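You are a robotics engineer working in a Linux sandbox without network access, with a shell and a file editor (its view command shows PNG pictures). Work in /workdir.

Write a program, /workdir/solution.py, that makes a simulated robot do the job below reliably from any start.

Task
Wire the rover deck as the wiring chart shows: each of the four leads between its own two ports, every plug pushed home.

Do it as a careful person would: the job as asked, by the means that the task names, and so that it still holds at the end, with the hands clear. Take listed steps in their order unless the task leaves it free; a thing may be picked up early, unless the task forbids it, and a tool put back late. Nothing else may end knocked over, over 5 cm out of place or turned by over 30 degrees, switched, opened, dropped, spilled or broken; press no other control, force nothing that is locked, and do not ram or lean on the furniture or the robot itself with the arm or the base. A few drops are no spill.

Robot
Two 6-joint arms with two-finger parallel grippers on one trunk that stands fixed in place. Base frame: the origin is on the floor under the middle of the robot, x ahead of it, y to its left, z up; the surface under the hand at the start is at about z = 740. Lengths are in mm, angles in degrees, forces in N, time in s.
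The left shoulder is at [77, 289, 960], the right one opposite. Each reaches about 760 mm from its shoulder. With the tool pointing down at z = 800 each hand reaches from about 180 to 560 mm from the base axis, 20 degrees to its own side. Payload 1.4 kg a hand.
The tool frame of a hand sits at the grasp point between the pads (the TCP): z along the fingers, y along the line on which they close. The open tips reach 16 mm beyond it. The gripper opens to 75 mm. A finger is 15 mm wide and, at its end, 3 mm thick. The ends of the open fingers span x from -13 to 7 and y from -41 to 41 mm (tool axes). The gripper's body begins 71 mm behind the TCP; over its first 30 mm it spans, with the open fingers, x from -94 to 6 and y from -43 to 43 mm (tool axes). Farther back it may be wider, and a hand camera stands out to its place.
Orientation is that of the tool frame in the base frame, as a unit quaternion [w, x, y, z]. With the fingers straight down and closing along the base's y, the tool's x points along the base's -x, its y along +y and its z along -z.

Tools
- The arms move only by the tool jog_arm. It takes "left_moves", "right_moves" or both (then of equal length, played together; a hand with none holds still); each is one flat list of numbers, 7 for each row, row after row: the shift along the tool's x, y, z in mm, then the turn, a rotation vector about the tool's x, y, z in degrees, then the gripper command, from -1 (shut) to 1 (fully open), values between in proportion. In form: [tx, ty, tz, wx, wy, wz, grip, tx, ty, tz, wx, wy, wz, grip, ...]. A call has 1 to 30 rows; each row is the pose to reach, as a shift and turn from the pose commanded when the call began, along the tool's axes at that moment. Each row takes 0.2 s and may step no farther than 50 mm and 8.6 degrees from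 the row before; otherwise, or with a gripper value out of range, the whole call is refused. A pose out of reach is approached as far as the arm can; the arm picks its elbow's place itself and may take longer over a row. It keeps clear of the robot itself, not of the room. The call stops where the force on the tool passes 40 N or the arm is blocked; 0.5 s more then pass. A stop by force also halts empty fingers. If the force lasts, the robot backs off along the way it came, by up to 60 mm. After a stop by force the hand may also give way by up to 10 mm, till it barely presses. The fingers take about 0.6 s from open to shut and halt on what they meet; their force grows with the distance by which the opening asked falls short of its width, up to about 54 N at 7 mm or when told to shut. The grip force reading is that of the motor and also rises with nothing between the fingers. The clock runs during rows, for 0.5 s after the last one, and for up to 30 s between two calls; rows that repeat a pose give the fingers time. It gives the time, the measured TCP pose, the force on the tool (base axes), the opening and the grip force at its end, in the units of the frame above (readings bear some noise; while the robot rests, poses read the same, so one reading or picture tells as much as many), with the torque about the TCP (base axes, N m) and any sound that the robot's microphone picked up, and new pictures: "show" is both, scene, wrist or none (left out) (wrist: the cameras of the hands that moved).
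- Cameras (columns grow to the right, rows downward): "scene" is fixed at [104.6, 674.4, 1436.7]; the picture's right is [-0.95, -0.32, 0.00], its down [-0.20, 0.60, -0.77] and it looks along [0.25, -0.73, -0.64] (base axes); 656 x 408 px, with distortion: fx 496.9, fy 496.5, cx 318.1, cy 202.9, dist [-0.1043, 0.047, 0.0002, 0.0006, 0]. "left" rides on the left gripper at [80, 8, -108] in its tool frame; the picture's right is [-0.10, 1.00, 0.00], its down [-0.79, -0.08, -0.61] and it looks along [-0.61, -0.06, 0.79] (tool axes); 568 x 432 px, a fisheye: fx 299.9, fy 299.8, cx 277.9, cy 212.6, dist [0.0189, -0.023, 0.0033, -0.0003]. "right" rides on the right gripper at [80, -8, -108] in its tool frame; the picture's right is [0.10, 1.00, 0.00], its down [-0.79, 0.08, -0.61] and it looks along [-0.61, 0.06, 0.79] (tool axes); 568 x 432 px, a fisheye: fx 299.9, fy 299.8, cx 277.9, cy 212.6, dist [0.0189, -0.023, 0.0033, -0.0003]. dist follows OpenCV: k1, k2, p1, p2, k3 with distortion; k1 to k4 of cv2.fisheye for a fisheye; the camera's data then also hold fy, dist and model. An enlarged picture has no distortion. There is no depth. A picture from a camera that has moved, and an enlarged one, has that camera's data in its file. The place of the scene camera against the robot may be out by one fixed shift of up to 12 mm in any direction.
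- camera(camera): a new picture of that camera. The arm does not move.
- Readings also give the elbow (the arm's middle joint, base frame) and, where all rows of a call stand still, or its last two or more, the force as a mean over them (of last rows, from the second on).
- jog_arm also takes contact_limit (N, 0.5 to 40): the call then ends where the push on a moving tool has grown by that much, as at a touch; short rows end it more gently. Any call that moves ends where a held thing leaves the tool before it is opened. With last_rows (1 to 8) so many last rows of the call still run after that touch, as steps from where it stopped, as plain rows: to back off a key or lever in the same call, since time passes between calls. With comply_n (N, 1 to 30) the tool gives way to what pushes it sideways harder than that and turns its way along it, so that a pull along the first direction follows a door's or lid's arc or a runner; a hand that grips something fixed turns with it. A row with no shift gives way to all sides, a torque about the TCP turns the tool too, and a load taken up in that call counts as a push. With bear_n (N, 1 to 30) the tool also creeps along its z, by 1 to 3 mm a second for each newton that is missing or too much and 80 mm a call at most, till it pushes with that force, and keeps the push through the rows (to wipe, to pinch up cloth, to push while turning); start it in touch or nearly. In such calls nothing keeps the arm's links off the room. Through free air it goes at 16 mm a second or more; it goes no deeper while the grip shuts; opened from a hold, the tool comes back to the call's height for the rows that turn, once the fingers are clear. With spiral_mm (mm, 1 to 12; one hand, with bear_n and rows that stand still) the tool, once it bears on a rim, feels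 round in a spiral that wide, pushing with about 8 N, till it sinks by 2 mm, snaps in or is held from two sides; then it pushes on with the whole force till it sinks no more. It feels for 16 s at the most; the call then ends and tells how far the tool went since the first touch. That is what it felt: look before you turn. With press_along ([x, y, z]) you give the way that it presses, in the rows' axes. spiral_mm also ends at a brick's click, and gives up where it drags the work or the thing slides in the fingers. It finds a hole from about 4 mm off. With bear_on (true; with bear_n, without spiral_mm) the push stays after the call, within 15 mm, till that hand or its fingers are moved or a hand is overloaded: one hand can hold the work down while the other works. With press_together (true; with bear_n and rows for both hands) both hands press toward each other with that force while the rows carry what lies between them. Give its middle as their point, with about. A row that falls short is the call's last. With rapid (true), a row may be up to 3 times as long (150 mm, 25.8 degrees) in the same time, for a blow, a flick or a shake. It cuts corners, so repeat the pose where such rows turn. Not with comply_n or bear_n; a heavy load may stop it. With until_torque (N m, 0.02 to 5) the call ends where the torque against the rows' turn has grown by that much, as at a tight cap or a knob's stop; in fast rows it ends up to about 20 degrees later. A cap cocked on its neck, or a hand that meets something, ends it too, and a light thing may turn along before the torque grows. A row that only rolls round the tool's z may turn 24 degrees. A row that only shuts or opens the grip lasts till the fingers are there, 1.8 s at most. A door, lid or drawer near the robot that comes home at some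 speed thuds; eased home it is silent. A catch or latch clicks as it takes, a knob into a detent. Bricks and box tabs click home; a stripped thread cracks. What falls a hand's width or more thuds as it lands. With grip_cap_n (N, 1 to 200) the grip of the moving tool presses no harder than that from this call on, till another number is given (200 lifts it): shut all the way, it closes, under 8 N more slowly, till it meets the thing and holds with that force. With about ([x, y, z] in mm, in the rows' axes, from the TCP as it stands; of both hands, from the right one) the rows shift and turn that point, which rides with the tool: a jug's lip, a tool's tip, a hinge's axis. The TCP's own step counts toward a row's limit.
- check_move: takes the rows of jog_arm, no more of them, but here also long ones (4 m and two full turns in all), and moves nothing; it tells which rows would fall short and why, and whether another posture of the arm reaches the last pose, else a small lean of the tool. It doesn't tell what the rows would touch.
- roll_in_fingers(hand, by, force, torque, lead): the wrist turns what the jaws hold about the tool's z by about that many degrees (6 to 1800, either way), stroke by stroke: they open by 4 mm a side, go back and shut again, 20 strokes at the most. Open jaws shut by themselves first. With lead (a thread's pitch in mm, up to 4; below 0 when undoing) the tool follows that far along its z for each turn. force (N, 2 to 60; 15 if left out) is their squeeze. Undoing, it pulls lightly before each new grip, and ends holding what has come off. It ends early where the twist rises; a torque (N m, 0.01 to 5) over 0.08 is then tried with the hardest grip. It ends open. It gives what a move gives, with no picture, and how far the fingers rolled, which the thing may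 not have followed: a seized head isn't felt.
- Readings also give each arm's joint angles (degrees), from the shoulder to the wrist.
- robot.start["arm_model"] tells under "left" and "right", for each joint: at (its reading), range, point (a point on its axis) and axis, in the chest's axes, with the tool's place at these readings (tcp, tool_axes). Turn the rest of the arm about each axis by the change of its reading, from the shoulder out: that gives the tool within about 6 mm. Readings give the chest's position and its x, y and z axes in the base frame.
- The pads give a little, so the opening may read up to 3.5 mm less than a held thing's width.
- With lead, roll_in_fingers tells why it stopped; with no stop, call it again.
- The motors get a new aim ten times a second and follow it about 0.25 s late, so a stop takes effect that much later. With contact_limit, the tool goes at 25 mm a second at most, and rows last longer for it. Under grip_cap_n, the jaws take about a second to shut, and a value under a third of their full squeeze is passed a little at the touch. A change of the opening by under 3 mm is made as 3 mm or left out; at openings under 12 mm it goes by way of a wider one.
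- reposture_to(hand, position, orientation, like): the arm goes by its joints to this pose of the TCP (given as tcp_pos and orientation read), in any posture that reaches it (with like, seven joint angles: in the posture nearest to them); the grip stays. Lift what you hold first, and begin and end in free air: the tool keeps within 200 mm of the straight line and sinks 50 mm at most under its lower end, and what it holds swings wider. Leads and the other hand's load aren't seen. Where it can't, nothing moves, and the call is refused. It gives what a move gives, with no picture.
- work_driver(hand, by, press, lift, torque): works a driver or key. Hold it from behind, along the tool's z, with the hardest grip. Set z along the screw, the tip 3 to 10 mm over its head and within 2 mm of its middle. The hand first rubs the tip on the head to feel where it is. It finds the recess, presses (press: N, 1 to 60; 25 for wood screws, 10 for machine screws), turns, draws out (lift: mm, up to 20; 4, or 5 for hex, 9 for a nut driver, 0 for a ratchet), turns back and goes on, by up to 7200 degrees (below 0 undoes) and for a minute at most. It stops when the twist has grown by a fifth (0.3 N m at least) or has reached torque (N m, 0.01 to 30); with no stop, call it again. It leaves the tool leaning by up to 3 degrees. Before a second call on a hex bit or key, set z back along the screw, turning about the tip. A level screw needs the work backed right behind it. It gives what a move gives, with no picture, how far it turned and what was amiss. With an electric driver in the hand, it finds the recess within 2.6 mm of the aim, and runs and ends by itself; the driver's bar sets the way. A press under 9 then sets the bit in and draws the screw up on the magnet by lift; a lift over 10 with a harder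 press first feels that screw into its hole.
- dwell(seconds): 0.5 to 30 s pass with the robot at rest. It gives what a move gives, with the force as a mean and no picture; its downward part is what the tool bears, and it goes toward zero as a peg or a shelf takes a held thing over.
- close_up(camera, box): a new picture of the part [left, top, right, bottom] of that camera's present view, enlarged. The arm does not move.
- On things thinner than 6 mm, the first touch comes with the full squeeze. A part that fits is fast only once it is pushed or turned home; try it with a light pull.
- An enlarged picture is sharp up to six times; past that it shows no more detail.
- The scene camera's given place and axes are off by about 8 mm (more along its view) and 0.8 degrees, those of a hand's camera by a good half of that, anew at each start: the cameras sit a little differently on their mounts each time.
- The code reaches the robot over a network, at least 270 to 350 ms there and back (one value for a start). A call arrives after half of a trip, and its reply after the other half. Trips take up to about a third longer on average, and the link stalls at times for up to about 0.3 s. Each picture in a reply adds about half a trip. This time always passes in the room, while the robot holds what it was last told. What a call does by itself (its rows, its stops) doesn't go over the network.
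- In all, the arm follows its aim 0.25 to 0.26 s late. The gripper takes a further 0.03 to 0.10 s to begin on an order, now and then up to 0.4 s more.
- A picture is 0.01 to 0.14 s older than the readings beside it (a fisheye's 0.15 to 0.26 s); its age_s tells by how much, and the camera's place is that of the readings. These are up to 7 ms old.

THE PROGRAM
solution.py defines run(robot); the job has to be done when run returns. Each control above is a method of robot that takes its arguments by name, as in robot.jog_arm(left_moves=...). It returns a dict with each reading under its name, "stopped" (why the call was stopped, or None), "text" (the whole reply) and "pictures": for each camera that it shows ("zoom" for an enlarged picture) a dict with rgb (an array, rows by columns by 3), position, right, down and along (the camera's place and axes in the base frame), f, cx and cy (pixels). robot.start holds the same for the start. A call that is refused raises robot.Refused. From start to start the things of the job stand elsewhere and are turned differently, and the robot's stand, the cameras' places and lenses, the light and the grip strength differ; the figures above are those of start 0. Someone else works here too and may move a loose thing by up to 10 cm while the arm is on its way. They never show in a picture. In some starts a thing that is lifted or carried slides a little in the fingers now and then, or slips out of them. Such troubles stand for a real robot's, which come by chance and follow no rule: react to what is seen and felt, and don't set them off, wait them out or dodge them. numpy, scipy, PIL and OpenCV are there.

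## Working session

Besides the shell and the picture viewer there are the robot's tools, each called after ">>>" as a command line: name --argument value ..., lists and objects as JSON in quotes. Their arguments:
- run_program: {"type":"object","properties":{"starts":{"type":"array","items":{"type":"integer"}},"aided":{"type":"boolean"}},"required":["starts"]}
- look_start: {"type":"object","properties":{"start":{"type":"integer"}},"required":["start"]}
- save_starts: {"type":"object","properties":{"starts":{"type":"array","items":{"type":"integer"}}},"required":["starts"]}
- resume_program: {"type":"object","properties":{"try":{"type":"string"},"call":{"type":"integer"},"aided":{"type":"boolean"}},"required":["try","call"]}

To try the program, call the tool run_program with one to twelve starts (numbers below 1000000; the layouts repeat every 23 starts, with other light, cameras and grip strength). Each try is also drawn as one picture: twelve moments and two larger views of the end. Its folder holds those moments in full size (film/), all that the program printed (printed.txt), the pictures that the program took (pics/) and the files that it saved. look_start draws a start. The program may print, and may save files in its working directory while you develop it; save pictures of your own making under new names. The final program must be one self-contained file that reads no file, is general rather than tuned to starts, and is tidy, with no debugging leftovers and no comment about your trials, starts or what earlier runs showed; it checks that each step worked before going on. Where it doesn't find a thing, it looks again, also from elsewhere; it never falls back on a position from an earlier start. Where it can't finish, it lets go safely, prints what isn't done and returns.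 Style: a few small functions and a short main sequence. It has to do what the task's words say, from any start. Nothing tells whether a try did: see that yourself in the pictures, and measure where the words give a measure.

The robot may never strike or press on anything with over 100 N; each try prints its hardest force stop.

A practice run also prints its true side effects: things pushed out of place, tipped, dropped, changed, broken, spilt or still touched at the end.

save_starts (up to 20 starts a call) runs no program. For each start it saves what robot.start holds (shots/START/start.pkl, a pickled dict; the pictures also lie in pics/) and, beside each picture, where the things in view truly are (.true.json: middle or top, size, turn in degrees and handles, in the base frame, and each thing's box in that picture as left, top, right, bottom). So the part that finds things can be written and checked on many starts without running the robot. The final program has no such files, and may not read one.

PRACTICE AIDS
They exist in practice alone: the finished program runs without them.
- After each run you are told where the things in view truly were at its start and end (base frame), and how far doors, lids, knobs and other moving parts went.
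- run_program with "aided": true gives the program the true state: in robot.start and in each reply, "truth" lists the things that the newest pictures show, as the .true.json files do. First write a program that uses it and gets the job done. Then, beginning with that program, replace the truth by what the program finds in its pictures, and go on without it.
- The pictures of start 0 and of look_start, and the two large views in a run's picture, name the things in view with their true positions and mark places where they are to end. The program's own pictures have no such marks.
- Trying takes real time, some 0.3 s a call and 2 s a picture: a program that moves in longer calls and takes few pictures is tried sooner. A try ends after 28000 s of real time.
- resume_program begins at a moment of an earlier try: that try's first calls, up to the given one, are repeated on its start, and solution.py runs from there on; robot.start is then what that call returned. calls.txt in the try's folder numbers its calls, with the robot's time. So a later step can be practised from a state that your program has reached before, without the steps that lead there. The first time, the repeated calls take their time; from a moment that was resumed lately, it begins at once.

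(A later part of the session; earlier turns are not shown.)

>>> run_program --starts '[70,74,76,80,82,88,90,85,91,78,79,69]'

```text
start 70: the program ran to its end; ended at 966 s after 461 calls; force stops 0; side effects: none; picture: runs/040_start70/film.png
truly, at the start (base frame, mm): red deck lead middle [391.0, 102.0, 743.0]; red plug middle [366.0, 15.0, 746.0], turned 146.0 degrees; red plug middle [404.0, -11.0, 746.0], turned 146.0 degrees; blue deck lead middle [418.0, 193.0, 743.0]; blue plug middle [419.0, 81.0, 746.0], turned -168.0 degrees; blue plug middle [463.0, 91.0, 746.0], turned -168.0 degrees; green deck lead middle [439.0, -215.0, 743.0]; green plug middle [469.0, -105.0, 746.0], turned -29.0 degrees; green plug middle [511.0, -127.0, 746.0], turned -27.0 degrees; yellow deck lead middle [383.0, -204.0, 744.0]; yellow plug middle [376.0, -83.0, 747.0], turned -4.0 degrees; yellow plug middle [421.0, -86.0, 747.0], turned -9.0 degrees; gps receiver middle [460.0, 470.0, 748.0], turned -90.0 degrees; teal mailer right inner wall middle [424.0, 567.0, 741.0], turned to 0.0 degrees (shut 90.0, open 0.0); teal mailer right front ear middle [341.0, 641.0, 741.0], turned to -0.0 degrees (shut 90.0, open 0.0); teal mailer right wall top middle [424.0, 599.0, 741.0], turned to 0.0 degrees (shut 90.0, open 0.0)
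truly, at the end (base frame, mm): red deck lead middle [420.0, 113.0, 759.0]; red plug middle [516.0, 50.0, 776.0], turned -91.0 degrees; red plug middle [516.0, 212.0, 776.0], turned -90.0 degrees; blue deck lead middle [414.0, 48.0, 759.0]; blue plug middle [516.0, -30.0, 776.0], turned -90.0 degrees; blue plug middle [516.0, 125.0, 776.0], turned -89.0 degrees; green deck lead middle [417.0, -160.0, 760.0]; green plug middle [518.0, -70.0, 776.0], turned -89.0 degrees; green plug middle [518.0, -222.0, 776.0], turned -90.0 degrees; yellow deck lead middle [409.0, -202.0, 757.0]; yellow plug middle [518.0, -110.0, 776.0], turned -90.0 degrees; yellow plug middle [518.0, -310.0, 776.0], turned -90.0 degrees; gps receiver middle [460.0, 470.0, 748.0], turned -90.0 degrees; teal mailer right inner wall middle [424.0, 567.0, 741.0], turned to 0.0 degrees (shut 90.0, open 0.0); teal mailer right wall top middle [424.0, 599.0, 741.0], turned to 0.0 degrees (shut 90.0, open 0.0); teal mailer right front ear middle [341.0, 641.0, 741.0], turned to -0.0 degrees (shut 90.0, open 0.0)
truly, parts that move: teal mailer right inner wall turns from 90 (shut) to 0 (open) degrees: 0 at the start, 0 to 0 on the way, 0 at the end; teal mailer right front ear turns from 90 (shut) to 0 (open) degrees: -0 at the start, -0 to -0 on the way, -0 at the end; teal mailer right wall top turns from 90 (shut) to 0 (open) degrees: 0 at the start, 0 to 0 on the way, 0 at the end
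Trying again: the left arm halted: a row fell short

start 74: the program ran to its end; ended at 777 s after 375 calls; force stops 0; side effects: none; picture: runs/040_start74/film.png
truly, at the start (base frame, mm): red deck lead middle [425.0, 377.0, 743.0]; red plug middle [400.0, 268.0, 746.0], turned 179.0 degrees; red plug middle [446.0, 267.0, 746.0], turned 179.0 degrees; blue deck lead middle [474.0, 252.0, 744.0]; blue plug middle [459.0, 144.0, 746.0], turned -179.0 degrees; blue plug middle [505.0, 145.0, 746.0], turned -179.0 degrees; green deck lead middle [393.0, -33.0, 743.0]; green plug middle [406.0, 78.0, 746.0], turned -18.0 degrees; green plug middle [449.0, 69.0, 746.0], turned -18.0 degrees; yellow deck lead middle [269.0, -55.0, 740.0]; yellow plug middle [312.0, 72.0, 747.0], turned -21.0 degrees; yellow plug middle [347.0, 24.0, 747.0], turned -25.0 degrees
truly, at the end (base frame, mm): red deck lead middle [422.0, 261.0, 763.0]; red plug middle [516.0, 200.0, 776.0], turned -90.0 degrees; red plug middle [516.0, 361.0, 776.0], turned -88.0 degrees; blue deck lead middle [416.0, 211.0, 758.0]; blue plug middle [516.0, 121.0, 776.0], turned -91.0 degrees; blue plug middle [516.0, 275.0, 776.0], turned -90.0 degrees; green deck lead middle [413.0, 4.0, 759.0]; green plug middle [518.0, 80.0, 776.0], turned -89.0 degrees; green plug middle [518.0, -72.0, 776.0], turned -90.0 degrees; yellow deck lead middle [408.0, -60.0, 758.0]; yellow plug middle [518.0, 40.0, 776.0], turned -90.0 degrees; yellow plug middle [518.0, -160.0, 776.0], turned -90.0 degrees; gps receiver middle [460.0, 620.0, 748.0], turned -90.0 degrees
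truly, parts that move: teal mailer right inner wall turns from 90 (shut) to 0 (open) degrees: 0 at the start, 0 to 0 on the way, 0 at the end; teal mailer right wall top turns from 90 (shut) to 0 (open) degrees: 0 at the start, 0 to 0 on the way, 0 at the end

start 76: the program ran to its end; ended at 895 s after 417 calls; force stops 0; side effects: none; picture: runs/040_start76/film.png
truly, at the start (base frame, mm): red deck lead middle [238.0, 107.0, 742.0]; red plug middle [275.0, 2.0, 746.0], turned -148.0 degrees; red plug middle [314.0, 26.0, 746.0], turned -148.0 degrees; blue deck lead middle [390.0, 118.0, 743.0]; blue plug middle [408.0, 8.0, 746.0], turned -159.0 degrees; blue plug middle [451.0, 25.0, 746.0], turned -159.0 degrees; green deck lead middle [402.0, -199.0, 744.0]; green plug middle [413.0, -85.0, 746.0], turned -19.0 degrees; green plug middle [459.0, -99.0, 746.0], turned -17.0 degrees; yellow deck lead middle [358.0, -169.0, 743.0]; yellow plug middle [291.0, -69.0, 747.0], turned 20.0 degrees; yellow plug middle [331.0, -47.0, 747.0], turned 20.0 degrees
truly, at the end (base frame, mm): red deck lead middle [365.0, 132.0, 759.0]; red plug middle [466.0, 50.0, 776.0], turned -90.0 degrees; red plug middle [466.0, 212.0, 776.0], turned -90.0 degrees; blue deck lead middle [364.0, 47.0, 758.0]; blue plug middle [466.0, -30.0, 776.0], turned -90.0 degrees; blue plug middle [466.0, 125.0, 776.0], turned -90.0 degrees; green deck lead middle [363.0, -146.0, 759.0]; green plug middle [468.0, -70.0, 776.0], turned -90.0 degrees; green plug middle [468.0, -222.0, 776.0], turned -90.0 degrees; yellow deck lead middle [358.0, -211.0, 757.0]; yellow plug middle [468.0, -110.0, 776.0], turned -90.0 degrees; yellow plug middle [468.0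, -310.0, 776.0], turned -91.0 degrees; gps receiver middle [410.0, 470.0, 748.0], turned -90.0 degrees; teal mailer right inner wall middle [374.0, 567.0, 741.0], turned to 0.0 degrees (shut 90.0, open 0.0); teal mailer right wall top middle [374.0, 599.0, 741.0], turned to 0.0 degrees (shut 90.0, open 0.0); teal mailer right front ear middle [291.0, 641.0, 741.0], turned to -0.0 degrees (shut 90.0, open 0.0)
truly, parts that move: teal mailer right inner wall turns from 90 (shut) to 0 (open) degrees: 0 at the start, 0 to 0 on the way, 0 at the end; teal mailer right wall top turns from 90 (shut) to 0 (open) degrees: 0 at the start, 0 to 0 on the way, 0 at the end; teal mailer right front ear turns from 90 (shut) to 0 (open) degrees: -0 at the start, -0 to -0 on the way, -0 at the end
Trying again: the red plug does not enter BATTERY: 12 V OUT

start 80: the program ran to its end; ended at 853 s after 401 calls; force stops 0; side effects: none; picture: runs/040_start80/film.png
truly, at the start (base frame, mm): red deck lead middle [332.0, 112.0, 744.0]; red plug middle [299.0, 4.0, 746.0], turned 173.0 degrees; red plug middle [344.0, 3.0, 746.0], turned 173.0 degrees; blue deck lead middle [369.0, 181.0, 744.0]; blue plug middle [407.0, 79.0, 746.0], turned -144.0 degrees; blue plug middle [450.0, 100.0, 746.0], turned -147.0 degrees; green deck lead middle [482.0, -285.0, 743.0]; green plug middle [409.0, -197.0, 746.0], turned 28.0 degrees; green plug middle [449.0, -176.0, 746.0], turned 28.0 degrees; yellow deck lead middle [245.0, -223.0, 743.0]; yellow plug middle [283.0, -106.0, 747.0], turned -29.0 degrees; yellow plug middle [324.0, -128.0, 747.0], turned -29.0 degrees; wiring chart middle [714.0, -55.0, 873.0], turned -93.0 degrees
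truly, at the end (base frame, mm): red deck lead middle [388.0, 112.0, 764.0]; red plug middle [466.0, 50.0, 776.0], turned 90.0 degrees; red plug middle [466.0, 212.0, 776.0], turned -89.0 degrees; blue deck lead middle [381.0, 78.0, 755.0]; blue plug middle [466.0, -30.0, 776.0], turned -91.0 degrees; blue plug middle [466.0, 125.0, 776.0], turned -90.0 degrees; green deck lead middle [377.0, -145.0, 759.0]; green plug middle [468.0, -222.0, 776.0], turned -90.0 degrees; green plug middle [468.0, -70.0, 776.0], turned -90.0 degrees; yellow deck lead middle [358.0, -210.0, 758.0]; yellow plug middle [468.0, -110.0, 776.0], turned -90.0 degrees; yellow plug middle [468.0, -310.0, 776.0], turned -91.0 degrees; gps receiver middle [410.0, 470.0, 748.0], turned -90.0 degrees; teal mailer right inner wall middle [374.0, 567.0, 741.0], turned to 0.0 degrees (shut 90.0, open 0.0); teal mailer right wall top middle [374.0, 599.0, 741.0], turned to 0.0 degrees (shut 90.0, open 0.0); teal mailer right front ear middle [291.0, 641.0, 741.0], turned to -0.0 degrees (shut 90.0, open 0.0)
truly, parts that move: teal mailer right inner wall turns from 90 (shut) to 0 (open) degrees: 0 at the start, 0 to 0 on the way, 0 at the end; teal mailer right wall top turns from 90 (shut) to 0 (open) degrees: 0 at the start, 0 to 0 on the way, 0 at the end; teal mailer right front ear turns from 90 (shut) to 0 (open) degrees: -0 at the start, -0 to -0 on the way, -0 at the end; teal mailer right outer wall turns from 90 (shut) to 0 (open) degrees: -0 at the start, -0 to -0 on the way, -0 at the end
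Trying again: the blue plug has slipped

start 82: the program ran to its end; ended at 845 s after 385 calls; force stops 0; side effects: none; picture: runs/040_start82/film.png
truly, at the start (base frame, mm): red deck lead middle [356.0, 208.0, 744.0]; red plug middle [286.0, 121.0, 746.0], turned 156.0 degrees; red plug middle [329.0, 100.0, 746.0], turned 154.0 degrees; blue deck lead middle [380.0, 238.0, 746.0]; blue plug middle [414.0, 131.0, 746.0], turned -150.0 degrees; blue plug middle [453.0, 154.0, 746.0], turned -150.0 degrees; green deck lead middle [434.0, -225.0, 743.0]; green plug middle [417.0, -112.0, 746.0], turned -3.0 degrees; green plug middle [463.0, -114.0, 746.0], turned -3.0 degrees; yellow deck lead middle [339.0, -211.0, 743.0]; yellow plug middle [264.0, -113.0, 747.0], turned 27.0 degrees; yellow plug middle [305.0, -93.0, 747.0], turned 27.0 degrees
truly, at the end (base frame, mm): red deck lead middle [395.0, 235.0, 765.0]; red plug middle [466.0, 150.0, 776.0], turned -90.0 degrees; red plug middle [466.0, 312.0, 776.0], turned -90.0 degrees; blue deck lead middle [404.0, 180.0, 766.0]; blue plug middle [466.0, 70.0, 776.0], turned 89.0 degrees; blue plug middle [466.0, 225.0, 776.0], turned 90.0 degrees; green deck lead middle [363.0, -45.0, 758.0]; green plug middle [468.0, 30.0, 776.0], turned -90.0 degrees; green plug middle [468.0, -122.0, 776.0], turned -90.0 degrees; yellow deck lead middle [358.0, -110.0, 758.0]; yellow plug middle [468.0, -10.0, 776.0], turned -90.0 degrees; yellow plug middle [468.0, -210.0, 776.0], turned -91.0 degrees; gps receiver middle [410.0, 570.0, 748.0], turned -90.0 degrees; teal mailer right inner wall middle [373.0, 667.0, 741.0], turned to 0.0 degrees (shut 90.0, open 0.0); teal mailer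 right wall top middle [373.0, 699.0, 741.0], turned to 0.0 degrees (shut 90.0, open 0.0)
truly, parts that move: teal mailer right inner wall turns from 90 (shut) to 0 (open) degrees: 0 at the start, 0 to 0 on the way, 0 at the end; teal mailer right wall top turns from 90 (shut) to 0 (open) degrees: 0 at the start, 0 to 0 on the way, 0 at the end; teal mailer right front ear turns from 90 (shut) to 0 (open) degrees: -0 at the start, -0 to -0 on the way, -0 at the end; teal mailer right outer wall turns from 90 (shut) to 0 (open) degrees: -0 at the start, -0 to -0 on the way, -0 at the end

start 88: the program ran to its end; ended at 707 s after 331 calls; force stops 0; side effects: none; picture: runs/040_start88/film.png
truly, at the start (base frame, mm): red deck lead middle [304.0, 281.0, 743.0]; red plug middle [338.0, 174.0, 746.0], turned -150.0 degrees; red plug middle [378.0, 197.0, 746.0], turned -150.0 degrees; blue deck lead middle [478.0, 204.0, 743.0]; blue plug middle [431.0, 103.0, 746.0], turned 167.0 degrees; blue plug middle [476.0, 93.0, 746.0], turned 167.0 degrees; green deck lead middle [442.0, -152.0, 744.0]; green plug middle [473.0, -43.0, 746.0], turned -27.0 degrees; green plug middle [513.0, -63.0, 746.0], turned -28.0 degrees; yellow deck lead middle [382.0, -186.0, 744.0]; yellow plug middle [312.0, -80.0, 747.0], turned 24.0 degrees; yellow plug middle [357.0, -71.0, 747.0], turned 26.0 degrees
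truly, at the end (base frame, mm): red deck lead middle [415.0, 181.0, 759.0]; red plug middle [516.0, 100.0, 776.0], turned -90.0 degrees; red plug middle [516.0, 262.0, 776.0], turned -90.0 degrees; blue deck lead middle [414.0, 98.0, 758.0]; blue plug middle [516.0, 20.0, 776.0], turned -90.0 degrees; blue plug middle [516.0, 175.0, 776.0], turned -90.0 degrees; green deck lead middle [440.0, -124.0, 765.0]; green plug middle [518.0, -20.0, 776.0], turned 91.0 degrees; green plug middle [518.0, -172.0, 776.0], turned 89.0 degrees; yellow deck lead middle [414.0, -148.0, 761.0]; yellow plug middle [518.0, -60.0, 776.0], turned -90.0 degrees; yellow plug middle [518.0, -259.0, 776.0], turned -91.0 degrees; gps receiver middle [460.0, 520.0, 748.0], turned -90.0 degrees; teal mailer right inner wall middle [423.0, 617.0, 741.0], turned to 0.0 degrees (shut 90.0, open 0.0); teal mailer right wall top middle [423.0, 649.0, 741.0], turned to 0.0 degrees (shut 90.0, open 0.0); teal mailer right front ear middle [341.0, 691.0, 741.0], turned to -0.0 degrees (shut 90.0, open 0.0)
truly, parts that move: teal mailer right inner wall turns from 90 (shut) to 0 (open) degrees: 0 at the start, 0 to 0 on the way, 0 at the end; teal mailer right wall top turns from 90 (shut) to 0 (open) degrees: 0 at the start, 0 to 0 on the way, 0 at the end; teal mailer right front ear turns from 90 (shut) to 0 (open) degrees: -0 at the start, -0 to -0 on the way, -0 at the end

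start 90: the program ran to its end; ended at 695 s after 321 calls; force stops 0; side effects: none; picture: runs/040_start90/film.png
truly, at the start (base frame, mm): red deck lead middle [396.0, 158.0, 743.0]; red plug middle [337.0, 64.0, 746.0], turned 160.0 degrees; red plug middle [380.0, 48.0, 746.0], turned 160.0 degrees; blue deck lead middle [483.0, 121.0, 743.0]; blue plug middle [453.0, 13.0, 746.0], turned 176.0 degrees; blue plug middle [499.0, 10.0, 746.0], turned 176.0 degrees; green deck lead middle [440.0, -248.0, 743.0]; green plug middle [448.0, -134.0, 746.0], turned -16.0 degrees; green plug middle [492.0, -147.0, 746.0], turned -16.0 degrees; yellow deck lead middle [326.0, -173.0, 743.0]; yellow plug middle [327.0, -50.0, 747.0], turned -12.0 degrees; yellow plug middle [373.0, -60.0, 747.0], turned -12.0 degrees
truly, at the end (base frame, mm): red deck lead middle [415.0, 181.0, 759.0]; red plug middle [516.0, 100.0, 776.0], turned -90.0 degrees; red plug middle [516.0, 262.0, 776.0], turned -90.0 degrees; blue deck lead middle [414.0, 98.0, 758.0]; blue plug middle [516.0, 20.0, 776.0], turned -91.0 degrees; blue plug middle [516.0, 175.0, 776.0], turned -90.0 degrees; green deck lead middle [414.0, -98.0, 758.0]; green plug middle [518.0, -20.0, 776.0], turned -90.0 degrees; green plug middle [518.0, -172.0, 776.0], turned -90.0 degrees; yellow deck lead middle [408.0, -160.0, 758.0]; yellow plug middle [518.0, -60.0, 776.0], turned -90.0 degrees; yellow plug middle [518.0, -260.0, 776.0], turned -91.0 degrees; gps receiver middle [460.0, 520.0, 748.0], turned -90.0 degrees; teal mailer right inner wall middle [424.0, 617.0, 741.0], turned to 0.0 degrees (shut 90.0, open 0.0); teal mailer right wall top middle [424.0, 649.0, 741.0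], turned to 0.0 degrees (shut 90.0, open 0.0); teal mailer right front ear middle [341.0, 691.0, 741.0], turned to -0.0 degrees (shut 90.0, open 0.0)
truly, parts that move: teal mailer right inner wall turns from 90 (shut) to 0 (open) degrees: 0 at the start, 0 to 0 on the way, 0 at the end; teal mailer right wall top turns from 90 (shut) to 0 (open) degrees: 0 at the start, 0 to 0 on the way, 0 at the end; teal mailer right front ear turns from 90 (shut) to 0 (open) degrees: -0 at the start, -0 to -0 on the way, -0 at the end

start 85: the program ran to its end; ended at 700 s after 331 calls; force stops 0; side effects: none; picture: runs/040_start85/film.png
truly, at the start (base frame, mm): red deck lead middle [272.0, 155.0, 743.0]; red plug middle [244.0, 47.0, 746.0], turned 177.0 degrees; red plug middle [290.0, 45.0, 746.0], turned 177.0 degrees; blue deck lead middle [359.0, 251.0, 743.0]; blue plug middle [382.0, 142.0, 746.0], turned -156.0 degrees; blue plug middle [424.0, 161.0, 746.0], turned -156.0 degrees; green deck lead middle [453.0, -113.0, 743.0]; green plug middle [398.0, -13.0, 746.0], turned 17.0 degrees; green plug middle [442.0, 1.0, 746.0], turned 17.0 degrees; yellow deck lead middle [279.0, -201.0, 743.0]; yellow plug middle [266.0, -79.0, 747.0], turned -5.0 degrees; yellow plug middle [312.0, -82.0, 747.0], turned -5.0 degrees; gps receiver middle [410.0, 520.0, 748.0], turned -90.0 degrees
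truly, at the end (base frame, mm): red deck lead middle [365.0, 180.0, 759.0]; red plug middle [466.0, 100.0, 777.0], turned -90.0 degrees; red plug middle [466.0, 262.0, 776.0], turned -89.0 degrees; blue deck lead middle [364.0, 99.0, 758.0]; blue plug middle [466.0, 20.0, 776.0], turned -90.0 degrees; blue plug middle [466.0, 175.0, 776.0], turned -89.0 degrees; green deck lead middle [425.0, -130.0, 757.0]; green plug middle [468.0, -20.0, 776.0], turned 91.0 degrees; green plug middle [469.0, -172.0, 776.0], turned -90.0 degrees; yellow deck lead middle [358.0, -159.0, 758.0]; yellow plug middle [468.0, -60.0, 776.0], turned -91.0 degrees; yellow plug middle [468.0, -260.0, 776.0], turned -91.0 degrees; gps receiver middle [410.0, 520.0, 748.0], turned -90.0 degrees; teal mailer right inner wall middle [373.0, 617.0, 741.0], turned to 0.0 degrees (shut 90.0, open 0.0); teal mailer right wall top middle [373.0, 649.0, 741.0], turned to 0.0 degrees (shut 90.0, open 0.0); teal mailer right front ear middle [291.0, 691.0, 741.0], turned to -0.0 degrees (shut 90.0, open 0.0)
truly, parts that move: teal mailer right inner wall turns from 90 (shut) to 0 (open) degrees: 0 at the start, 0 to 0 on the way, 0 at the end; teal mailer right wall top turns from 90 (shut) to 0 (open) degrees: 0 at the start, 0 to 0 on the way, 0 at the end; teal mailer right front ear turns from 90 (shut) to 0 (open) degrees: -0 at the start, -0 to -0 on the way, -0 at the end; teal mailer right outer wall turns from 90 (shut) to 0 (open) degrees: -0 at the start, -0 to -0 on the way, -0 at the end

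start 91: the program ran to its end; ended at 795 s after 372 calls; force stops 0; side effects: none; picture: runs/040_start91/film.png
truly, at the start (base frame, mm): red deck lead middle [417.0, 136.0, 743.0]; red plug middle [366.0, 38.0, 746.0], turned 163.0 degrees; red plug middle [410.0, 24.0, 746.0], turned 163.0 degrees; blue deck lead middle [458.0, 286.0, 743.0]; blue plug middle [466.0, 174.0, 746.0], turned -164.0 degrees; blue plug middle [510.0, 187.0, 746.0], turned -164.0 degrees; green deck lead middle [463.0, -169.0, 743.0]; green plug middle [427.0, -60.0, 746.0], turned 7.0 degrees; green plug middle [472.0, -55.0, 746.0], turned 7.0 degrees; yellow deck lead middle [289.0, -173.0, 742.0]; yellow plug middle [330.0, -57.0, 747.0], turned -30.0 degrees; yellow plug middle [369.0, -81.0, 747.0], turned -30.0 degrees
truly, at the end (base frame, mm): red deck lead middle [415.0, 179.0, 758.0]; red plug middle [516.0, 100.0, 776.0], turned -88.0 degrees; red plug middle [516.0, 262.0, 776.0], turned -89.0 degrees; blue deck lead middle [413.0, 98.0, 759.0]; blue plug middle [516.0, 21.0, 776.0], turned -92.0 degrees; blue plug middle [516.0, 175.0, 776.0], turned -89.0 degrees; green deck lead middle [413.0, -95.0, 758.0]; green plug middle [518.0, -20.0, 776.0], turned -90.0 degrees; green plug middle [518.0, -172.0, 776.0], turned -90.0 degrees; yellow deck lead middle [408.0, -160.0, 758.0]; yellow plug middle [518.0, -60.0, 776.0], turned -89.0 degrees; yellow plug middle [518.0, -259.0, 776.0], turned -91.0 degrees; gps receiver middle [460.0, 520.0, 748.0], turned -90.0 degrees; teal mailer right inner wall middle [423.0, 617.0, 741.0], turned to 0.0 degrees (shut 90.0, open 0.0); teal mailer right wall top middle [423.0, 649.0, 741.0],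 turned to 0.0 degrees (shut 90.0, open 0.0); teal mailer right front ear middle [341.0, 691.0, 741.0], turned to -0.0 degrees (shut 90.0, open 0.0)
truly, parts that move: teal mailer right inner wall turns from 90 (shut) to 0 (open) degrees: 0 at the start, 0 to 0 on the way, 0 at the end; teal mailer right wall top turns from 90 (shut) to 0 (open) degrees: 0 at the start, 0 to 0 on the way, 0 at the end; teal mailer right front ear turns from 90 (shut) to 0 (open) degrees: -0 at the start, -0 to -0 on the way, -0 at the end; teal mailer right outer wall turns from 90 (shut) to 0 (open) degrees: -0 at the start, -0 to -0 on the way, -0 at the end
Trying again: the fingers did not close on the blue plug alone

start 78: the program ran to its end; ended at 778 s after 355 calls; force stops 0; side effects: none; picture: runs/040_start78/film.png
truly, at the start (base frame, mm): red deck lead middle [325.0, 275.0, 743.0]; red plug middle [265.0, 180.0, 746.0], turned 160.0 degrees; red plug middle [308.0, 164.0, 746.0], turned 160.0 degrees; blue deck lead middle [411.0, 345.0, 743.0]; blue plug middle [401.0, 234.0, 746.0], turned -173.0 degrees; blue plug middle [447.0, 239.0, 746.0], turned -173.0 degrees; green deck lead middle [476.0, -2.0, 743.0]; green plug middle [394.0, 77.0, 746.0], turned 34.0 degrees; green plug middle [432.0, 103.0, 746.0], turned 34.0 degrees; yellow deck lead middle [253.0, -135.0, 743.0]; yellow plug middle [290.0, -18.0, 747.0], turned -28.0 degrees; yellow plug middle [330.0, -40.0, 747.0], turned -28.0 degrees; gps receiver middle [410.0, 620.0, 748.0], turned -90.0 degrees
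truly, at the end (base frame, mm): red deck lead middle [365.0, 281.0, 759.0]; red plug middle [466.0, 200.0, 776.0], turned -90.0 degrees; red plug middle [466.0, 362.0, 776.0], turned -89.0 degrees; blue deck lead middle [364.0, 200.0, 758.0]; blue plug middle [466.0, 120.0, 776.0], turned -90.0 degrees; blue plug middle [466.0, 275.0, 776.0], turned -90.0 degrees; green deck lead middle [381.0, 4.0, 757.0]; green plug middle [468.0, -72.0, 776.0], turned -90.0 degrees; green plug middle [468.0, 80.0, 776.0], turned -90.0 degrees; yellow deck lead middle [358.0, -60.0, 757.0]; yellow plug middle [468.0, 40.0, 776.0], turned -90.0 degrees; yellow plug middle [468.0, -160.0, 776.0], turned -91.0 degrees; gps receiver middle [410.0, 620.0, 748.0], turned -90.0 degrees; teal mailer right inner wall middle [373.0, 717.0, 741.0], turned to 0.0 degrees (shut 90.0, open 0.0)
truly, parts that move: teal mailer right inner wall turns from 90 (shut) to 0 (open) degrees: 0 at the start, 0 to 0 on the way, 0 at the end; teal mailer right wall top turns from 90 (shut) to 0 (open) degrees: 0 at the start, 0 to 0 on the way, 0 at the end

start 79: the program ran to its end; ended at 727 s after 336 calls; force stops 1, the hardest at 40 N; side effects: none; picture: runs/040_start79/film.png
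truly, at the start (base frame, mm): red deck lead middle [359.0, 196.0, 743.0]; red plug middle [306.0, 97.0, 746.0], turned 163.0 degrees; red plug middle [350.0, 84.0, 746.0], turned 163.0 degrees; blue deck lead middle [440.0, 148.0, 743.0]; blue plug middle [438.0, 37.0, 746.0], turned -169.0 degrees; blue plug middle [483.0, 46.0, 746.0], turned -169.0 degrees; green deck lead middle [440.0, -289.0, 743.0]; green plug middle [455.0, -174.0, 746.0], turned -18.0 degrees; green plug middle [498.0, -192.0, 746.0], turned -22.0 degrees; yellow deck lead middle [400.0, -189.0, 743.0]; yellow plug middle [414.0, -68.0, 747.0], turned -15.0 degrees; yellow plug middle [458.0, -80.0, 747.0], turned -18.0 degrees
truly, at the end (base frame, mm): red deck lead middle [415.0, 132.0, 759.0]; red plug middle [516.0, 50.0, 776.0], turned -90.0 degrees; red plug middle [516.0, 212.0, 776.0], turned -90.0 degrees; blue deck lead middle [414.0, 48.0, 758.0]; blue plug middle [516.0, -30.0, 776.0], turned -91.0 degrees; blue plug middle [516.0, 125.0, 776.0], turned -90.0 degrees; green deck lead middle [419.0, -158.0, 758.0]; green plug middle [518.0, -70.0, 776.0], turned -90.0 degrees; green plug middle [519.0, -222.0, 776.0], turned -90.0 degrees; yellow deck lead middle [408.0, -201.0, 758.0]; yellow plug middle [518.0, -110.0, 776.0], turned -90.0 degrees; yellow plug middle [518.0, -309.0, 776.0], turned -91.0 degrees; gps receiver middle [460.0, 470.0, 748.0], turned -90.0 degrees; teal mailer right inner wall middle [423.0, 567.0, 741.0], turned to 0.0 degrees (shut 90.0, open 0.0); teal mailer right wall top middle [423.0, 599.0, 741.0], turned to 0.0 degrees (shut 90.0, open 0.0); teal mailer right front ear middle [341.0, 641.0, 741.0], turned to -0.0 degrees (shut 90.0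, open 0.0)
truly, parts that move: teal mailer right inner wall turns from 90 (shut) to 0 (open) degrees: 0 at the start, 0 to 0 on the way, 0 at the end; teal mailer right wall top turns from 90 (shut) to 0 (open) degrees: 0 at the start, 0 to 0 on the way, 0 at the end; teal mailer right front ear turns from 90 (shut) to 0 (open) degrees: -0 at the start, -0 to -0 on the way, -0 at the end; teal mailer right outer wall turns from 90 (shut) to 0 (open) degrees: -0 at the start, -0 to -0 on the way, -0 at the end

start 69: the program ran to its end; ended at 847 s after 383 calls; force stops 0; side effects: none; picture: runs/040_start69/film.png
truly, at the start (base frame, mm): red deck lead middle [283.0, 155.0, 743.0]; red plug middle [250.0, 48.0, 746.0], turned 175.0 degrees; red plug middle [296.0, 44.0, 746.0], turned 175.0 degrees; blue deck lead middle [380.0, 186.0, 743.0]; blue plug middle [393.0, 76.0, 746.0], turned -161.0 degrees; blue plug middle [436.0, 90.0, 746.0], turned -161.0 degrees; green deck lead middle [422.0, -109.0, 743.0]; green plug middle [403.0, 4.0, 746.0], turned -2.0 degrees; green plug middle [449.0, 2.0, 746.0], turned -2.0 degrees; yellow deck lead middle [237.0, -233.0, 742.0]; yellow plug middle [270.0, -115.0, 747.0], turned -26.0 degrees; yellow plug middle [311.0, -135.0, 747.0], turned -26.0 degrees
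truly, at the end (base frame, mm): red deck lead middle [365.0, 180.0, 759.0]; red plug middle [466.0, 100.0, 776.0], turned -89.0 degrees; red plug middle [466.0, 262.0, 776.0], turned -89.0 degrees; blue deck lead middle [364.0, 97.0, 758.0]; blue plug middle [466.0, 20.0, 776.0], turned -91.0 degrees; blue plug middle [466.0, 175.0, 776.0], turned -90.0 degrees; green deck lead middle [364.0, -95.0, 759.0]; green plug middle [468.0, -20.0, 776.0], turned -90.0 degrees; green plug middle [469.0, -172.0, 776.0], turned -90.0 degrees; yellow deck lead middle [358.0, -159.0, 758.0]; yellow plug middle [468.0, -60.0, 776.0], turned -90.0 degrees; yellow plug middle [468.0, -259.0, 776.0], turned -91.0 degrees; gps receiver middle [410.0, 520.0, 748.0], turned -90.0 degrees; teal mailer right inner wall middle [373.0, 617.0, 741.0], turned to 0.0 degrees (shut 90.0, open 0.0); teal mailer right wall top middle [373.0, 649.0, 741.0], turned to 0.0 degrees (shut 90.0, open 0.0); teal mailer right front ear middle [291.0, 691.0, 741.0], turned to -0.0 degrees (shut 90.0, open 0.0)
truly, parts that move: teal mailer right inner wall turns from 90 (shut) to 0 (open) degrees: 0 at the start, 0 to 0 on the way, 0 at the end; teal mailer right wall top turns from 90 (shut) to 0 (open) degrees: 0 at the start, 0 to 0 on the way, 0 at the end; teal mailer right front ear turns from 90 (shut) to 0 (open) degrees: -0 at the start, -0 to -0 on the way, -0 at the end; teal mailer right outer wall turns from 90 (shut) to 0 (open) degrees: -0 at the start, -0 to -0 on the way, -0 at the end
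```

```bash
cd /workdir && for s in 70 74 76 80 82 88 90 85 91 78 79 69; do echo "== $s"; python3 jb.py 040_start$s; done
```

```text
== 70
48 cp0 @59 r BATTE [-137 29 r0 h-124] l b21 o31 (0 147 0) w12.1 |-13.9 |-6.8SS =>-0.1(1.0)
85 cp1 @95 y SCANN [-110 -22 r0 h82] r b21 o34 (0 147 0) w15.1 |-19.5 |-3.4SS =>0.4(1.0)
119 cp2 @129 b CAMER [-63 123 r0 h-78] l b21 o35 (0 142 0) w15.9 |-15.6 |-4.5SS =>0.2(1.0)
152 cp3 @162 g DRIVE [-16 -60 r4 h64] r b21 o22 (-4 142 -12) w11.3 |-19.0 |-6.2SS =>0.0(1.0)
186 cp4 @195 b USB B [-104 113 r0 h-62] l b21 o35 (0 147 0) w16.1 |-17.7SS =>0.0(1.0)
216 cp5 @225 g SERIA [-61 -56 r2 h40] r b21 o30 (0 147 0) w11.2 |-21.5SS =>-0.2(1.0)
246 cp6 @254 y NET A [-154 -25 r1 h67] r b21 o26 (0 147 0) w15.3 |-21.2 |-5.6SS =>-0.1(1.0)
278 cp7 @287 r over [-172 57 r1 h-115] l b9 o24 (0 160 0) ->[-126 36 r0 h-75] w12.2
298 cp8 !no hand gets at the red plug !left arm halted: a row fell short
307 cp9 !no hand gets at the red plug @319 TUG left 0 0[-134, 98, 2, -93, -128, 129, 8, -93] w6.8
328 cp10 @336 r 12 V [-138 69 r-1 h-100] l b21 o31 (0 147 0) w12.1 |-15.1 |-5.6SS =>0.1(0.8)
361 cp11 =>0.3(1.0) =>0.1(1.0) =>-0.1(1.0) =>0.2(1.0) =>-0.1(1.0) =>0.6(0.8) =>0.2(1.0) =>-1.2(1.0)
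380 cp12 RESEAT 12 V OUT w12.0 =>-1.3(1.0)
390 cp13 RESEAT 12 V OUT w12.0 =>-1.6(1.0)
401 cp14 RESEAT 12 V OUT w12.1 =>-1.1(1.0)
412 cp15 =>0.3(1.0) =>-0.1(1.0) =>-0.1(1.0) =>0.2(1.0) =>0.2(1.0) =>-2.0(0.7) =>0.2(1.0) =>-1.3(1.0)
431 cp16 RESEAT  12 V IN w12.0 =>-0.1(0.7)
441 cp17 =>0.3(1.0) =>0.1(1.0) =>-0.1(1.0) =>0.2(1.0) =>0.3(1.0) =>-0.1(0.8) =>0.1(1.0) =>-1.1(1.0)
== 74
38 cp0 !no hand gets at the red plug @50 r 12 V [-128 154 r1 h-91] l b21 o31 (0 147 0) w12.2 |-15.7SS =>-0.0(1.0)
74 cp1 @82 r BATTE [-31 157 r0 h-10] l b21 o31 (0 147 0) w11.8 |-14.9SS =>-0.7(1.0)
104 cp2 @114 y SCANN [-179 -65 r0 h65] r b21 o34 (0 147 0) w15.2 |-19.0 |-4.4SS =>0.1(1.0)
140 cp3 cand @158 b over [-96 90 r0 h-101] l b9 o28 (0 160 0) ->[-126 61 r0 h-75] w15.9
168 cp4 !no hand gets at the blue plug @180 b USB B [-128 65 r0 h-78] l b21 o35 (0 147 0) w16.3 |-16.7SS =>0.0(1.0)
204 cp5 !no hand gets at the blue plug @217 TUG left 15 0[-57, 150, 2, -56, -110, 208, 8, -56] w2.6
225 cp6 @233 b CAMER [-29 162 r0 h-30] l b25 o35 (0 147 0) w15.9 |-15.9 |-2.5SS =>-0.1(1.0)
257 cp7 @269 g DRIVE [-78 -24 r0 h72] r b21 o30 (0 147 0) w11.1 |-19.7 |-5.2SS =>0.2(1.0)
292 cp8 @301 g SERIA [-121 -22 r0 h61] l b21 o30 (0 147 0) w11.1 |-20.0SS =>0.1(1.0)
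323 cp9 @332 y NET A [-219 -15 r1 h88] r b21 o34 (0 147 0) w15.2 |-18.4 |-5.7SS =>-0.5(1.0)
356 cp10 =>0.2(1.0) =>0.3(1.0) =>-0.5(1.0) =>0.0(1.0) =>0.4(1.0) =>-0.2(1.0) =>-0.1(1.0) =>-0.4(1.0)
== 76
38 cp0 @47 r BATTE [-161 61 r1 h-59] l b21 o31 (0 147 0) w12.1 |-13.1 |-8.5 |-8.8 |-8.4 |-8.7 |-8.7 |-9.0 |-8.8 |-9.1 |-8.8 |-9.1 |-8.7 =>none !red plug does not enter BATTERY: 12 V OUT
108 cp1 @119 r BATTE [-128 38 r-1 h-72] l b21 o31 (0 147 0) w12.1 |-12.3 |-7.8SS =>-0.2(0.9)
143 cp2 @153 y SCANN [-155 19 r0 h110] r b21 o34 (0 147 0) w15.2 |-19.2SS =>0.0(1.0)
177 cp3 @187 b CAMER [-26 61 r1 h-69] l b21 o35 (4 142 12) w16.4 |-13.8 |-4.0SS =>0.1(1.0)
211 cp4 @221 g DRIVE [-24 -33 r2 h85] r b21 o22 (-4 147 -13) w10.9 |-19.7 |-4.9 |-4.0SS =>0.1(1.0)
248 cp5 @259 b USB B [-74 63 r-1 h-44] r b21 o35 (0 147 0) w16.0 |-13.8 |-5.2SS =>0.3(1.0)
282 cp6 @290 g SERIA [-65 -64 r1 h36] r b21 o30 (0 147 0) w10.9 |-19.9 |-6.5 |-4.6SS =>-0.2(1.0)
316 cp7 !no hand gets at the yellow plug @327 TUG right 0 0[-190, -141, 2, 72, -204, -184, 8, 72] w1.6
335 cp8 @343 y NET A [-158 -101 r0 h64] r b21 o34 (0 147 0) w15.2 |-19.7SS =>0.0(1.0)
364 cp9 @376 r 12 V [-201 45 r0 h-83] l b21 o31 (0 147 0) w12.1 |-13.3SS =>-0.2(1.0)
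397 cp10 =>-0.0(1.0) =>0.1(1.0) =>-0.0(1.0) =>-0.0(1.0) =>0.2(1.0) =>-0.2(1.0) =>0.1(1.0) =>-0.3(1.0)
== 80
38 cp0 @49 r BATTE [-142 40 r0 h-96] l b21 o31 (0 147 0) w12.0 |-13.1 |-6.6SS =>-0.1(1.0)
73 cp1 @83 y SCANN [-153 -67 r0 h62] r b21 o34 (0 147 0) w15.0 |-21.1 |-4.4SS =>0.0(1.0)
108 cp2 cand @139 b CAMER [-46 134 r-1 h-47] l b25 o27 (0 147 0) c15 w15.8 =>none !blue plug has slipped
154 cp3 @163 b CAMER [-25 140 r-1 h-56] l b21 o35 (4 142 12) w16.8 |-16.1 |-10.4 |-16.5 |-6.4SS =>0.1(1.0)
192 cp4 @204 g over [-39 -115 r0 h118] r b9 o23 (0 180 0) ->[-126 -86 r0 h75] w11.2
214 cp5 @223 g DRIVE [-92 -101 r0 h52] r b21 o30 (0 147 0) w11.0 |-19.3SS =>0.1(1.0)
245 cp6 @254 b USB B [-90 109 r-1 h-73] l b21 o35 (0 147 0) w16.0 |-15.9SS =>0.4(1.0)
276 cp7 @284 g SERIA [-128 -61 r-5 h94] r b21 o30 (0 147 0) w11.2 |-22.8 |-4.4 |-1.4SS =>0.2(1.0)
312 cp8 @322 y NET A [-195 -45 r0 h80] r b21 o34 (0 147 0) w15.2 |-21.5 |-5.1SS =>-0.2(1.0)
345 cp9 @357 r 12 V [-108 -6 r2 h-110] l b21 o31 (0 147 0) w12.0 |-12.7 |-5.8SS =>0.0(1.0)
381 cp10 =>0.1(1.0) =>-0.0(1.0) =>-0.3(1.0) =>0.0(1.0) =>0.2(1.0) =>-0.1(1.0) =>0.0(1.0) =>-0.5(1.0)
== 82
38 cp0 @47 r BATTE [-155 33 r1 h-117] l b21 o31 (0 147 0) w12.2 |-13.0SS =>-0.3(1.0)
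71 cp1 @87 y SCANN [-179 -130 r-1 h117] r b21 o34 (0 147 0) w15.1 |-20.7 |-3.9 |-3.1SS =>0.3(1.0)
117 cp2 cand @149 b over [-37 85 r12 h-82] l b9 o28 (5 158 28) c7 ->[-86 86 r0 h-75] w15.8
159 cp3 @168 b CAMER [-20 94 r-1 h-62] l b21 o35 (4 142 12) w16.6 |-15.0 |-5.7SS =>0.0(1.0)
192 cp4 !no hand gets at the green plug @205 g SERIA [-64 -147 r0 h87] r b21 o30 (0 147 0) w11.2 |-22.7 |-6.1SS =>-0.0(1.0)
229 cp5 cand @242 g DRIVE [-23 -136 r1 h-18] r b21 o30 (0 147 0) w11.2 |-20.5 |-6.0SS =>-0.2(1.0)
266 cp6 @275 b USB B [-138 98 r3 h-114] l b21 o35 (0 147 0) w15.8 |-16.4SS =>0.0(1.0)
298 cp7 @307 y NET A [-217 -151 r0 h99] r b21 o34 (0 147 0) w15.1 |-18.1SS =>0.1(1.0)
330 cp8 @339 r 12 V [-197 65 r0 h-122] l b21 o31 (0 147 0) w11.9 |-15.8 |-6.1SS =>-0.2(1.0)
365 cp9 =>0.1(1.0) =>-0.1(1.0) =>0.1(1.0) =>-0.1(1.0) =>-0.1(1.0) =>-0.1(1.0) =>-0.1(1.0) =>-0.2(1.0)
== 88
42 cp0 @51 r BATTE [-144 184 r0 h-61] l b21 o31 (0 147 0) w12.0 |-13.3SS =>-0.2(1.0)
74 cp1 @84 y SCANN [-182 -60 r0 h116] r b21 o34 (0 147 0) w15.0 |-18.9SS =>0.2(1.0)
109 cp2 @119 b CAMER [-58 76 r1 h-103] l b21 o35 (-15 141 5) w16.0 |-14.4 |-5.8SS =>0.0(1.0)
144 cp3 @154 g DRIVE [-21 -128 r2 h44] r b21 o30 (0 142 0) w11.0 |-19.8 |-6.4 |-5.7SS =>0.1(1.0)
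181 cp4 @191 b USB B [-96 88 r0 h-52] l b21 o35 (0 147 0) w16.0 |-15.6SS =>0.8(0.9)
213 cp5 @222 g SERIA [-138 -104 r-5 h114] r b21 o30 (0 147 0) w11.2 |-19.5SS =>-0.1(1.0)
244 cp6 @254 y NET A [-183 34 r0 h89] r b21 o34 (0 147 0) w15.2 |-17.6 |-5.4SS =>-0.1(1.0)
277 cp7 @286 r 12 V [-189 156 r0 h-86] l b21 o31 (0 147 0) w12.2 |-15.6 |-4.6SS =>-0.0(1.0)
311 cp8 =>0.1(1.0) =>-0.4(1.0) =>-0.0(1.0) =>0.1(1.0) =>0.9(1.0) =>-0.1(1.0) =>-0.1(1.0) =>-0.4(0.9)
== 90
40 cp0 @49 r BATTE [-157 34 r0 h-110] l b21 o31 (0 147 0) w12.0 |-13.4 |-7.3SS =>-0.5(1.0)
76 cp1 @86 y SCANN [-157 -47 r-1 h79] r b21 o34 (0 147 0) w15.1 |-19.5SS =>-0.2(1.0)
110 cp2 @120 b CAMER [-31 -7 r-2 h-93] l b21 o35 (-11 142 18) w16.2 |-15.8 |-6.2SS =>0.1(1.0)
144 cp3 @154 g DRIVE [-36 -132 r1 h75] r b21 o30 (0 147 0) w10.9 |-21.3 |-4.5SS =>0.2(1.0)
178 cp4 @187 b USB B [-78 30 r2 h-49] l b21 o35 (0 147 0) w16.2 |-16.5 |-4.7SS =>0.5(1.0)
210 cp5 @219 g SERIA [-69 -106 r2 h39] r b21 o30 (0 147 0) w10.9 |-21.1SS =>0.2(1.0)
240 cp6 @248 y NET A [-203 -38 r0 h80] r b21 o34 (0 147 0) w15.1 |-18.9 |-5.4SS =>0.1(1.0)
271 cp7 @280 r 12 V [-218 101 r0 h-78] l b21 o31 (0 147 0) w12.0 |-15.4SS =>0.3(1.0)
301 cp8 =>0.0(1.0) =>0.3(1.0) =>0.2(1.0) =>0.1(1.0) =>0.4(1.0) =>0.4(1.0) =>0.0(1.0) =>-0.2(1.0)
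== 85
38 cp0 @47 r BATTE [-191 27 r1 h-93] l b21 o31 (0 147 0) w12.1 |-12.8SS =>-0.2(1.0)
71 cp1 @81 y SCANN [-168 -69 r-1 h86] r b21 o34 (0 147 0) w15.2 |-18.1 |-1.3SS =>0.1(1.0)
106 cp2 @116 b CAMER [-48 144 r0 h-66] l b21 o35 (0 142 0) w16.1 |-16.0 |-5.7SS =>-0.0(1.0)
139 cp3 @152 g DRIVE [-41 10 r-19 h104] r b21 o30 (9 147 -24) w10.8 |-19.9 |-5.2 |-4.0SS =>0.1(1.0)
179 cp4 @189 b USB B [-80 104 r-1 h-47] l b21 o35 (0 147 0) w16.1 |-14.9SS =>0.2(1.0)
210 cp5 @219 g SERIA [-116 -28 r0 h110] r b21 o30 (15 146 -5) w11.2 |-19.5 |-5.1 |-2.5SS =>-0.0(1.0)
247 cp6 @255 y NET A [-216 -66 r0 h86] r b21 o34 (0 147 0) w15.2 |-19.2SS =>-0.2(1.0)
276 cp7 @289 r 12 V [-239 32 r1 h-102] l b21 o31 (0 142 0) w12.1 |-14.6SS =>-0.3(1.0)
311 cp8 =>-0.0(1.0) =>0.2(0.9) =>-0.2(1.0) =>0.0(1.0) =>0.1(1.0) =>0.3(1.0) =>-0.2(1.0) =>-0.6(1.0)
== 91
42 cp0 @51 r BATTE [-125 8 r0 h-108] l b21 o31 (0 147 0) w11.9 |-12.2SS =>-0.3(1.0)
74 cp1 @84 y SCANN [-154 -66 r1 h60] r b21 o34 (0 147 0) w14.9 |-16.6 |-4.4 |-3.6SS =>-0.1(1.0)
112 cp2 @123 b over [-16 171 r-1 h-75] l b30 o28 (7 155 42) ->[-86 86 r0 h-75] w0.0 !fingers did not close on the blue plug alone
131 cp3 cand !no hand gets at the blue plug @148 b USB B [-60 158 r0 h-74] l b21 o35 (0 147 0) w16.2 |-15.8 |-9.8 |-15.5 |-9.7 |-14.6 |-5.6SS =>0.3(1.0)
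184 cp4 @196 b CAMER [-18 134 r-3 h16] l b21 o35 (0 142 0) w15.8 |-14.2 |-3.9SS =>-0.0(1.0)
221 cp5 @231 g DRIVE [-62 -38 r2 h97] r b21 o30 (0 147 0) w10.9 |-18.0 |-5.5SS =>0.1(1.0)
256 cp6 @264 g SERIA [-100 -54 r0 h55] r b21 o30 (0 147 0) w10.9 |-20.2 |-5.8SS =>0.1(1.0)
288 cp7 @296 y NET A [-200 -45 r0 h80] r b21 o34 (0 147 0) w15.2 |-19.2 |-5.7SS =>-0.1(1.0)
319 cp8 @328 r 12 V [-153 58 r-1 h-84] l b21 o23 (0 147 0) w11.9 |-13.2 |-6.7SS =>0.2(1.0)
352 cp9 =>-0.0(1.0) =>0.1(1.0) =>-0.0(1.0) =>0.1(1.0) =>0.2(1.0) =>-0.3(1.0) =>-0.3(1.0) =>-0.7(0.9)
== 78
38 cp0 @47 r BATTE [-175 48 r0 h-110] l b21 o31 (0 147 0) w12.1 |-15.1SS =>-0.2(1.0)
71 cp1 @81 y SCANN [-143 -130 r0 h62] r b21 o34 (0 147 0) w15.2 |-19.6SS =>-0.1(1.0)
105 cp2 cand @118 b CAMER [-32 125 r0 h-82] l b25 o35 (4 147 13) w16.7 |-15.6 |-6.1SS =>-0.2(1.0)
143 cp3 @155 g over [-57 9 r0 h124] r b19 o23 (0 179 -16) ->[-86 -86 r0 h75] w10.8
166 cp4 @177 g DRIVE [-94 -16 r0 h116] r b21 o30 (15 146 -5) w11.2 |-19.4 |-5.4 |-4.5SS =>0.3(1.0)
204 cp5 @214 b USB B [-70 113 r0 h-41] l b21 o35 (0 147 0) w16.1 |-16.9 |-5.7SS =>-0.0(1.0)
238 cp6 @247 g SERIA [-151 -170 r-3 h146] r b21 o30 (31 144 -9) w11.2 |-21.6 |-4.4SS =>-0.1(1.0)
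272 cp7 @281 y NET A [-188 -104 r1 h75] r b21 o34 (0 147 0) w14.9 |-20.1SS =>-0.3(1.0)
303 cp8 @311 r 12 V [-217 68 r0 h-94] l b21 o31 (0 147 0) w12.1 |-14.7SS =>0.0(1.0)
335 cp9 =>-0.0(1.0) =>-0.0(1.0) =>-0.3(1.0) =>-0.0(1.0) =>-0.1(1.0) =>-0.1(1.0) =>-0.1(1.0) =>-0.3(1.0)
== 79
40 cp0 @49 r BATTE [-184 120 r0 h-107] l b21 o31 (0 147 0) w12.0 |-13.1 |-7.7SS =>-0.4(1.0)
76 cp1 @86 y SCANN [-72 -19 r0 h72] r b21 o34 (0 147 0) w15.2 |-18.5 |-3.6SS =>0.0(1.0)
111 cp2 @121 b CAMER [-43 81 r1 h-79] l b21 o35 (-15 141 5) w16.2 |-14.3 |-7.2SS =>0.1(1.0)
145 cp3 @155 g DRIVE [-31 -128 r0 h68] r b21 o22 (0 147 0) w11.2 |-19.1 |-4.4 |-2.3SS =>0.2(1.0)
182 cp4 @193 b USB B [-88 73 r0 h-53] r b21 o35 (0 147 0) w16.0 |-13.9 |-5.5SS =>0.2(1.0)
217 cp5 @225 g SERIA [-68 -115 r1 h34] r b21 o30 (0 147 0) w11.0 |-19.8 |-6.2 |-4.5SS =>-0.0(1.0)
251 cp6 @259 y NET A [-116 -7 r1 h67] r b21 o26 (0 147 0) c1 w15.2 |-20.2 |-5.1SS =>-0.3(1.0)
283 cp7 @293 r 12 V [-230 131 r1 h-103] l b21 o31 (0 147 0) w12.2 |-14.1SS =>-0.5(1.0)
316 cp8 =>-0.1(1.0) =>0.1(1.0) =>-0.2(1.0) =>-0.3(1.0) =>0.2(1.0) =>-0.4(1.0) =>0.0(1.0) =>-0.3(0.9)
== 69
38 cp0 @47 r BATTE [-186 27 r0 h-95] l b21 o31 (0 147 0) w12.2 |-12.4 |-6.8SS =>-0.7(0.9)
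73 cp1 cand @108 y SCANN [-164 -123 r0 h65] r b21 o34 (0 147 0) w15.4 |-22.7 |-4.4 |-2.5SS =>0.2(0.8)
136 cp2 @147 b CAMER [-41 74 r0 h-72] l b21 o35 (0 142 0) w16.0 |-15.6 |-3.8SS =>-0.1(1.0)
171 cp3 @185 g DRIVE [-32 10 r-2 h87] r b21 o30 (-4 147 -13) w10.9 |-20.0 |-5.0 |-5.2SS =>-0.2(1.0)
212 cp4 @222 b USB B [-82 72 r-1 h-44] l b21 o35 (0 147 0) w16.0 |-16.3 |-5.1SS =>0.0(1.0)
246 cp5 @254 g SERIA [-78 -15 r0 h44] r b21 o30 (0 147 0) w10.9 |-20.7 |-5.3SS =>-0.6(1.0)
277 cp6 @308 y NET A [-224 -94 r-1 h89] r b21 o34 (0 147 0) w15.7 |-22.5SS =>-0.2(1.0)
330 cp7 @339 r 12 V [-232 36 r0 h-101] l b21 o31 (0 147 0) w12.2 |-14.9 |-5.9SS =>-0.4(1.0)
363 cp8 =>-0.1(0.7) =>-0.2(1.0) =>0.1(0.9) =>-0.6(1.0) =>0.1(1.0) =>-0.1(1.0) =>-0.0(1.0) =>-0.3(1.0)
```

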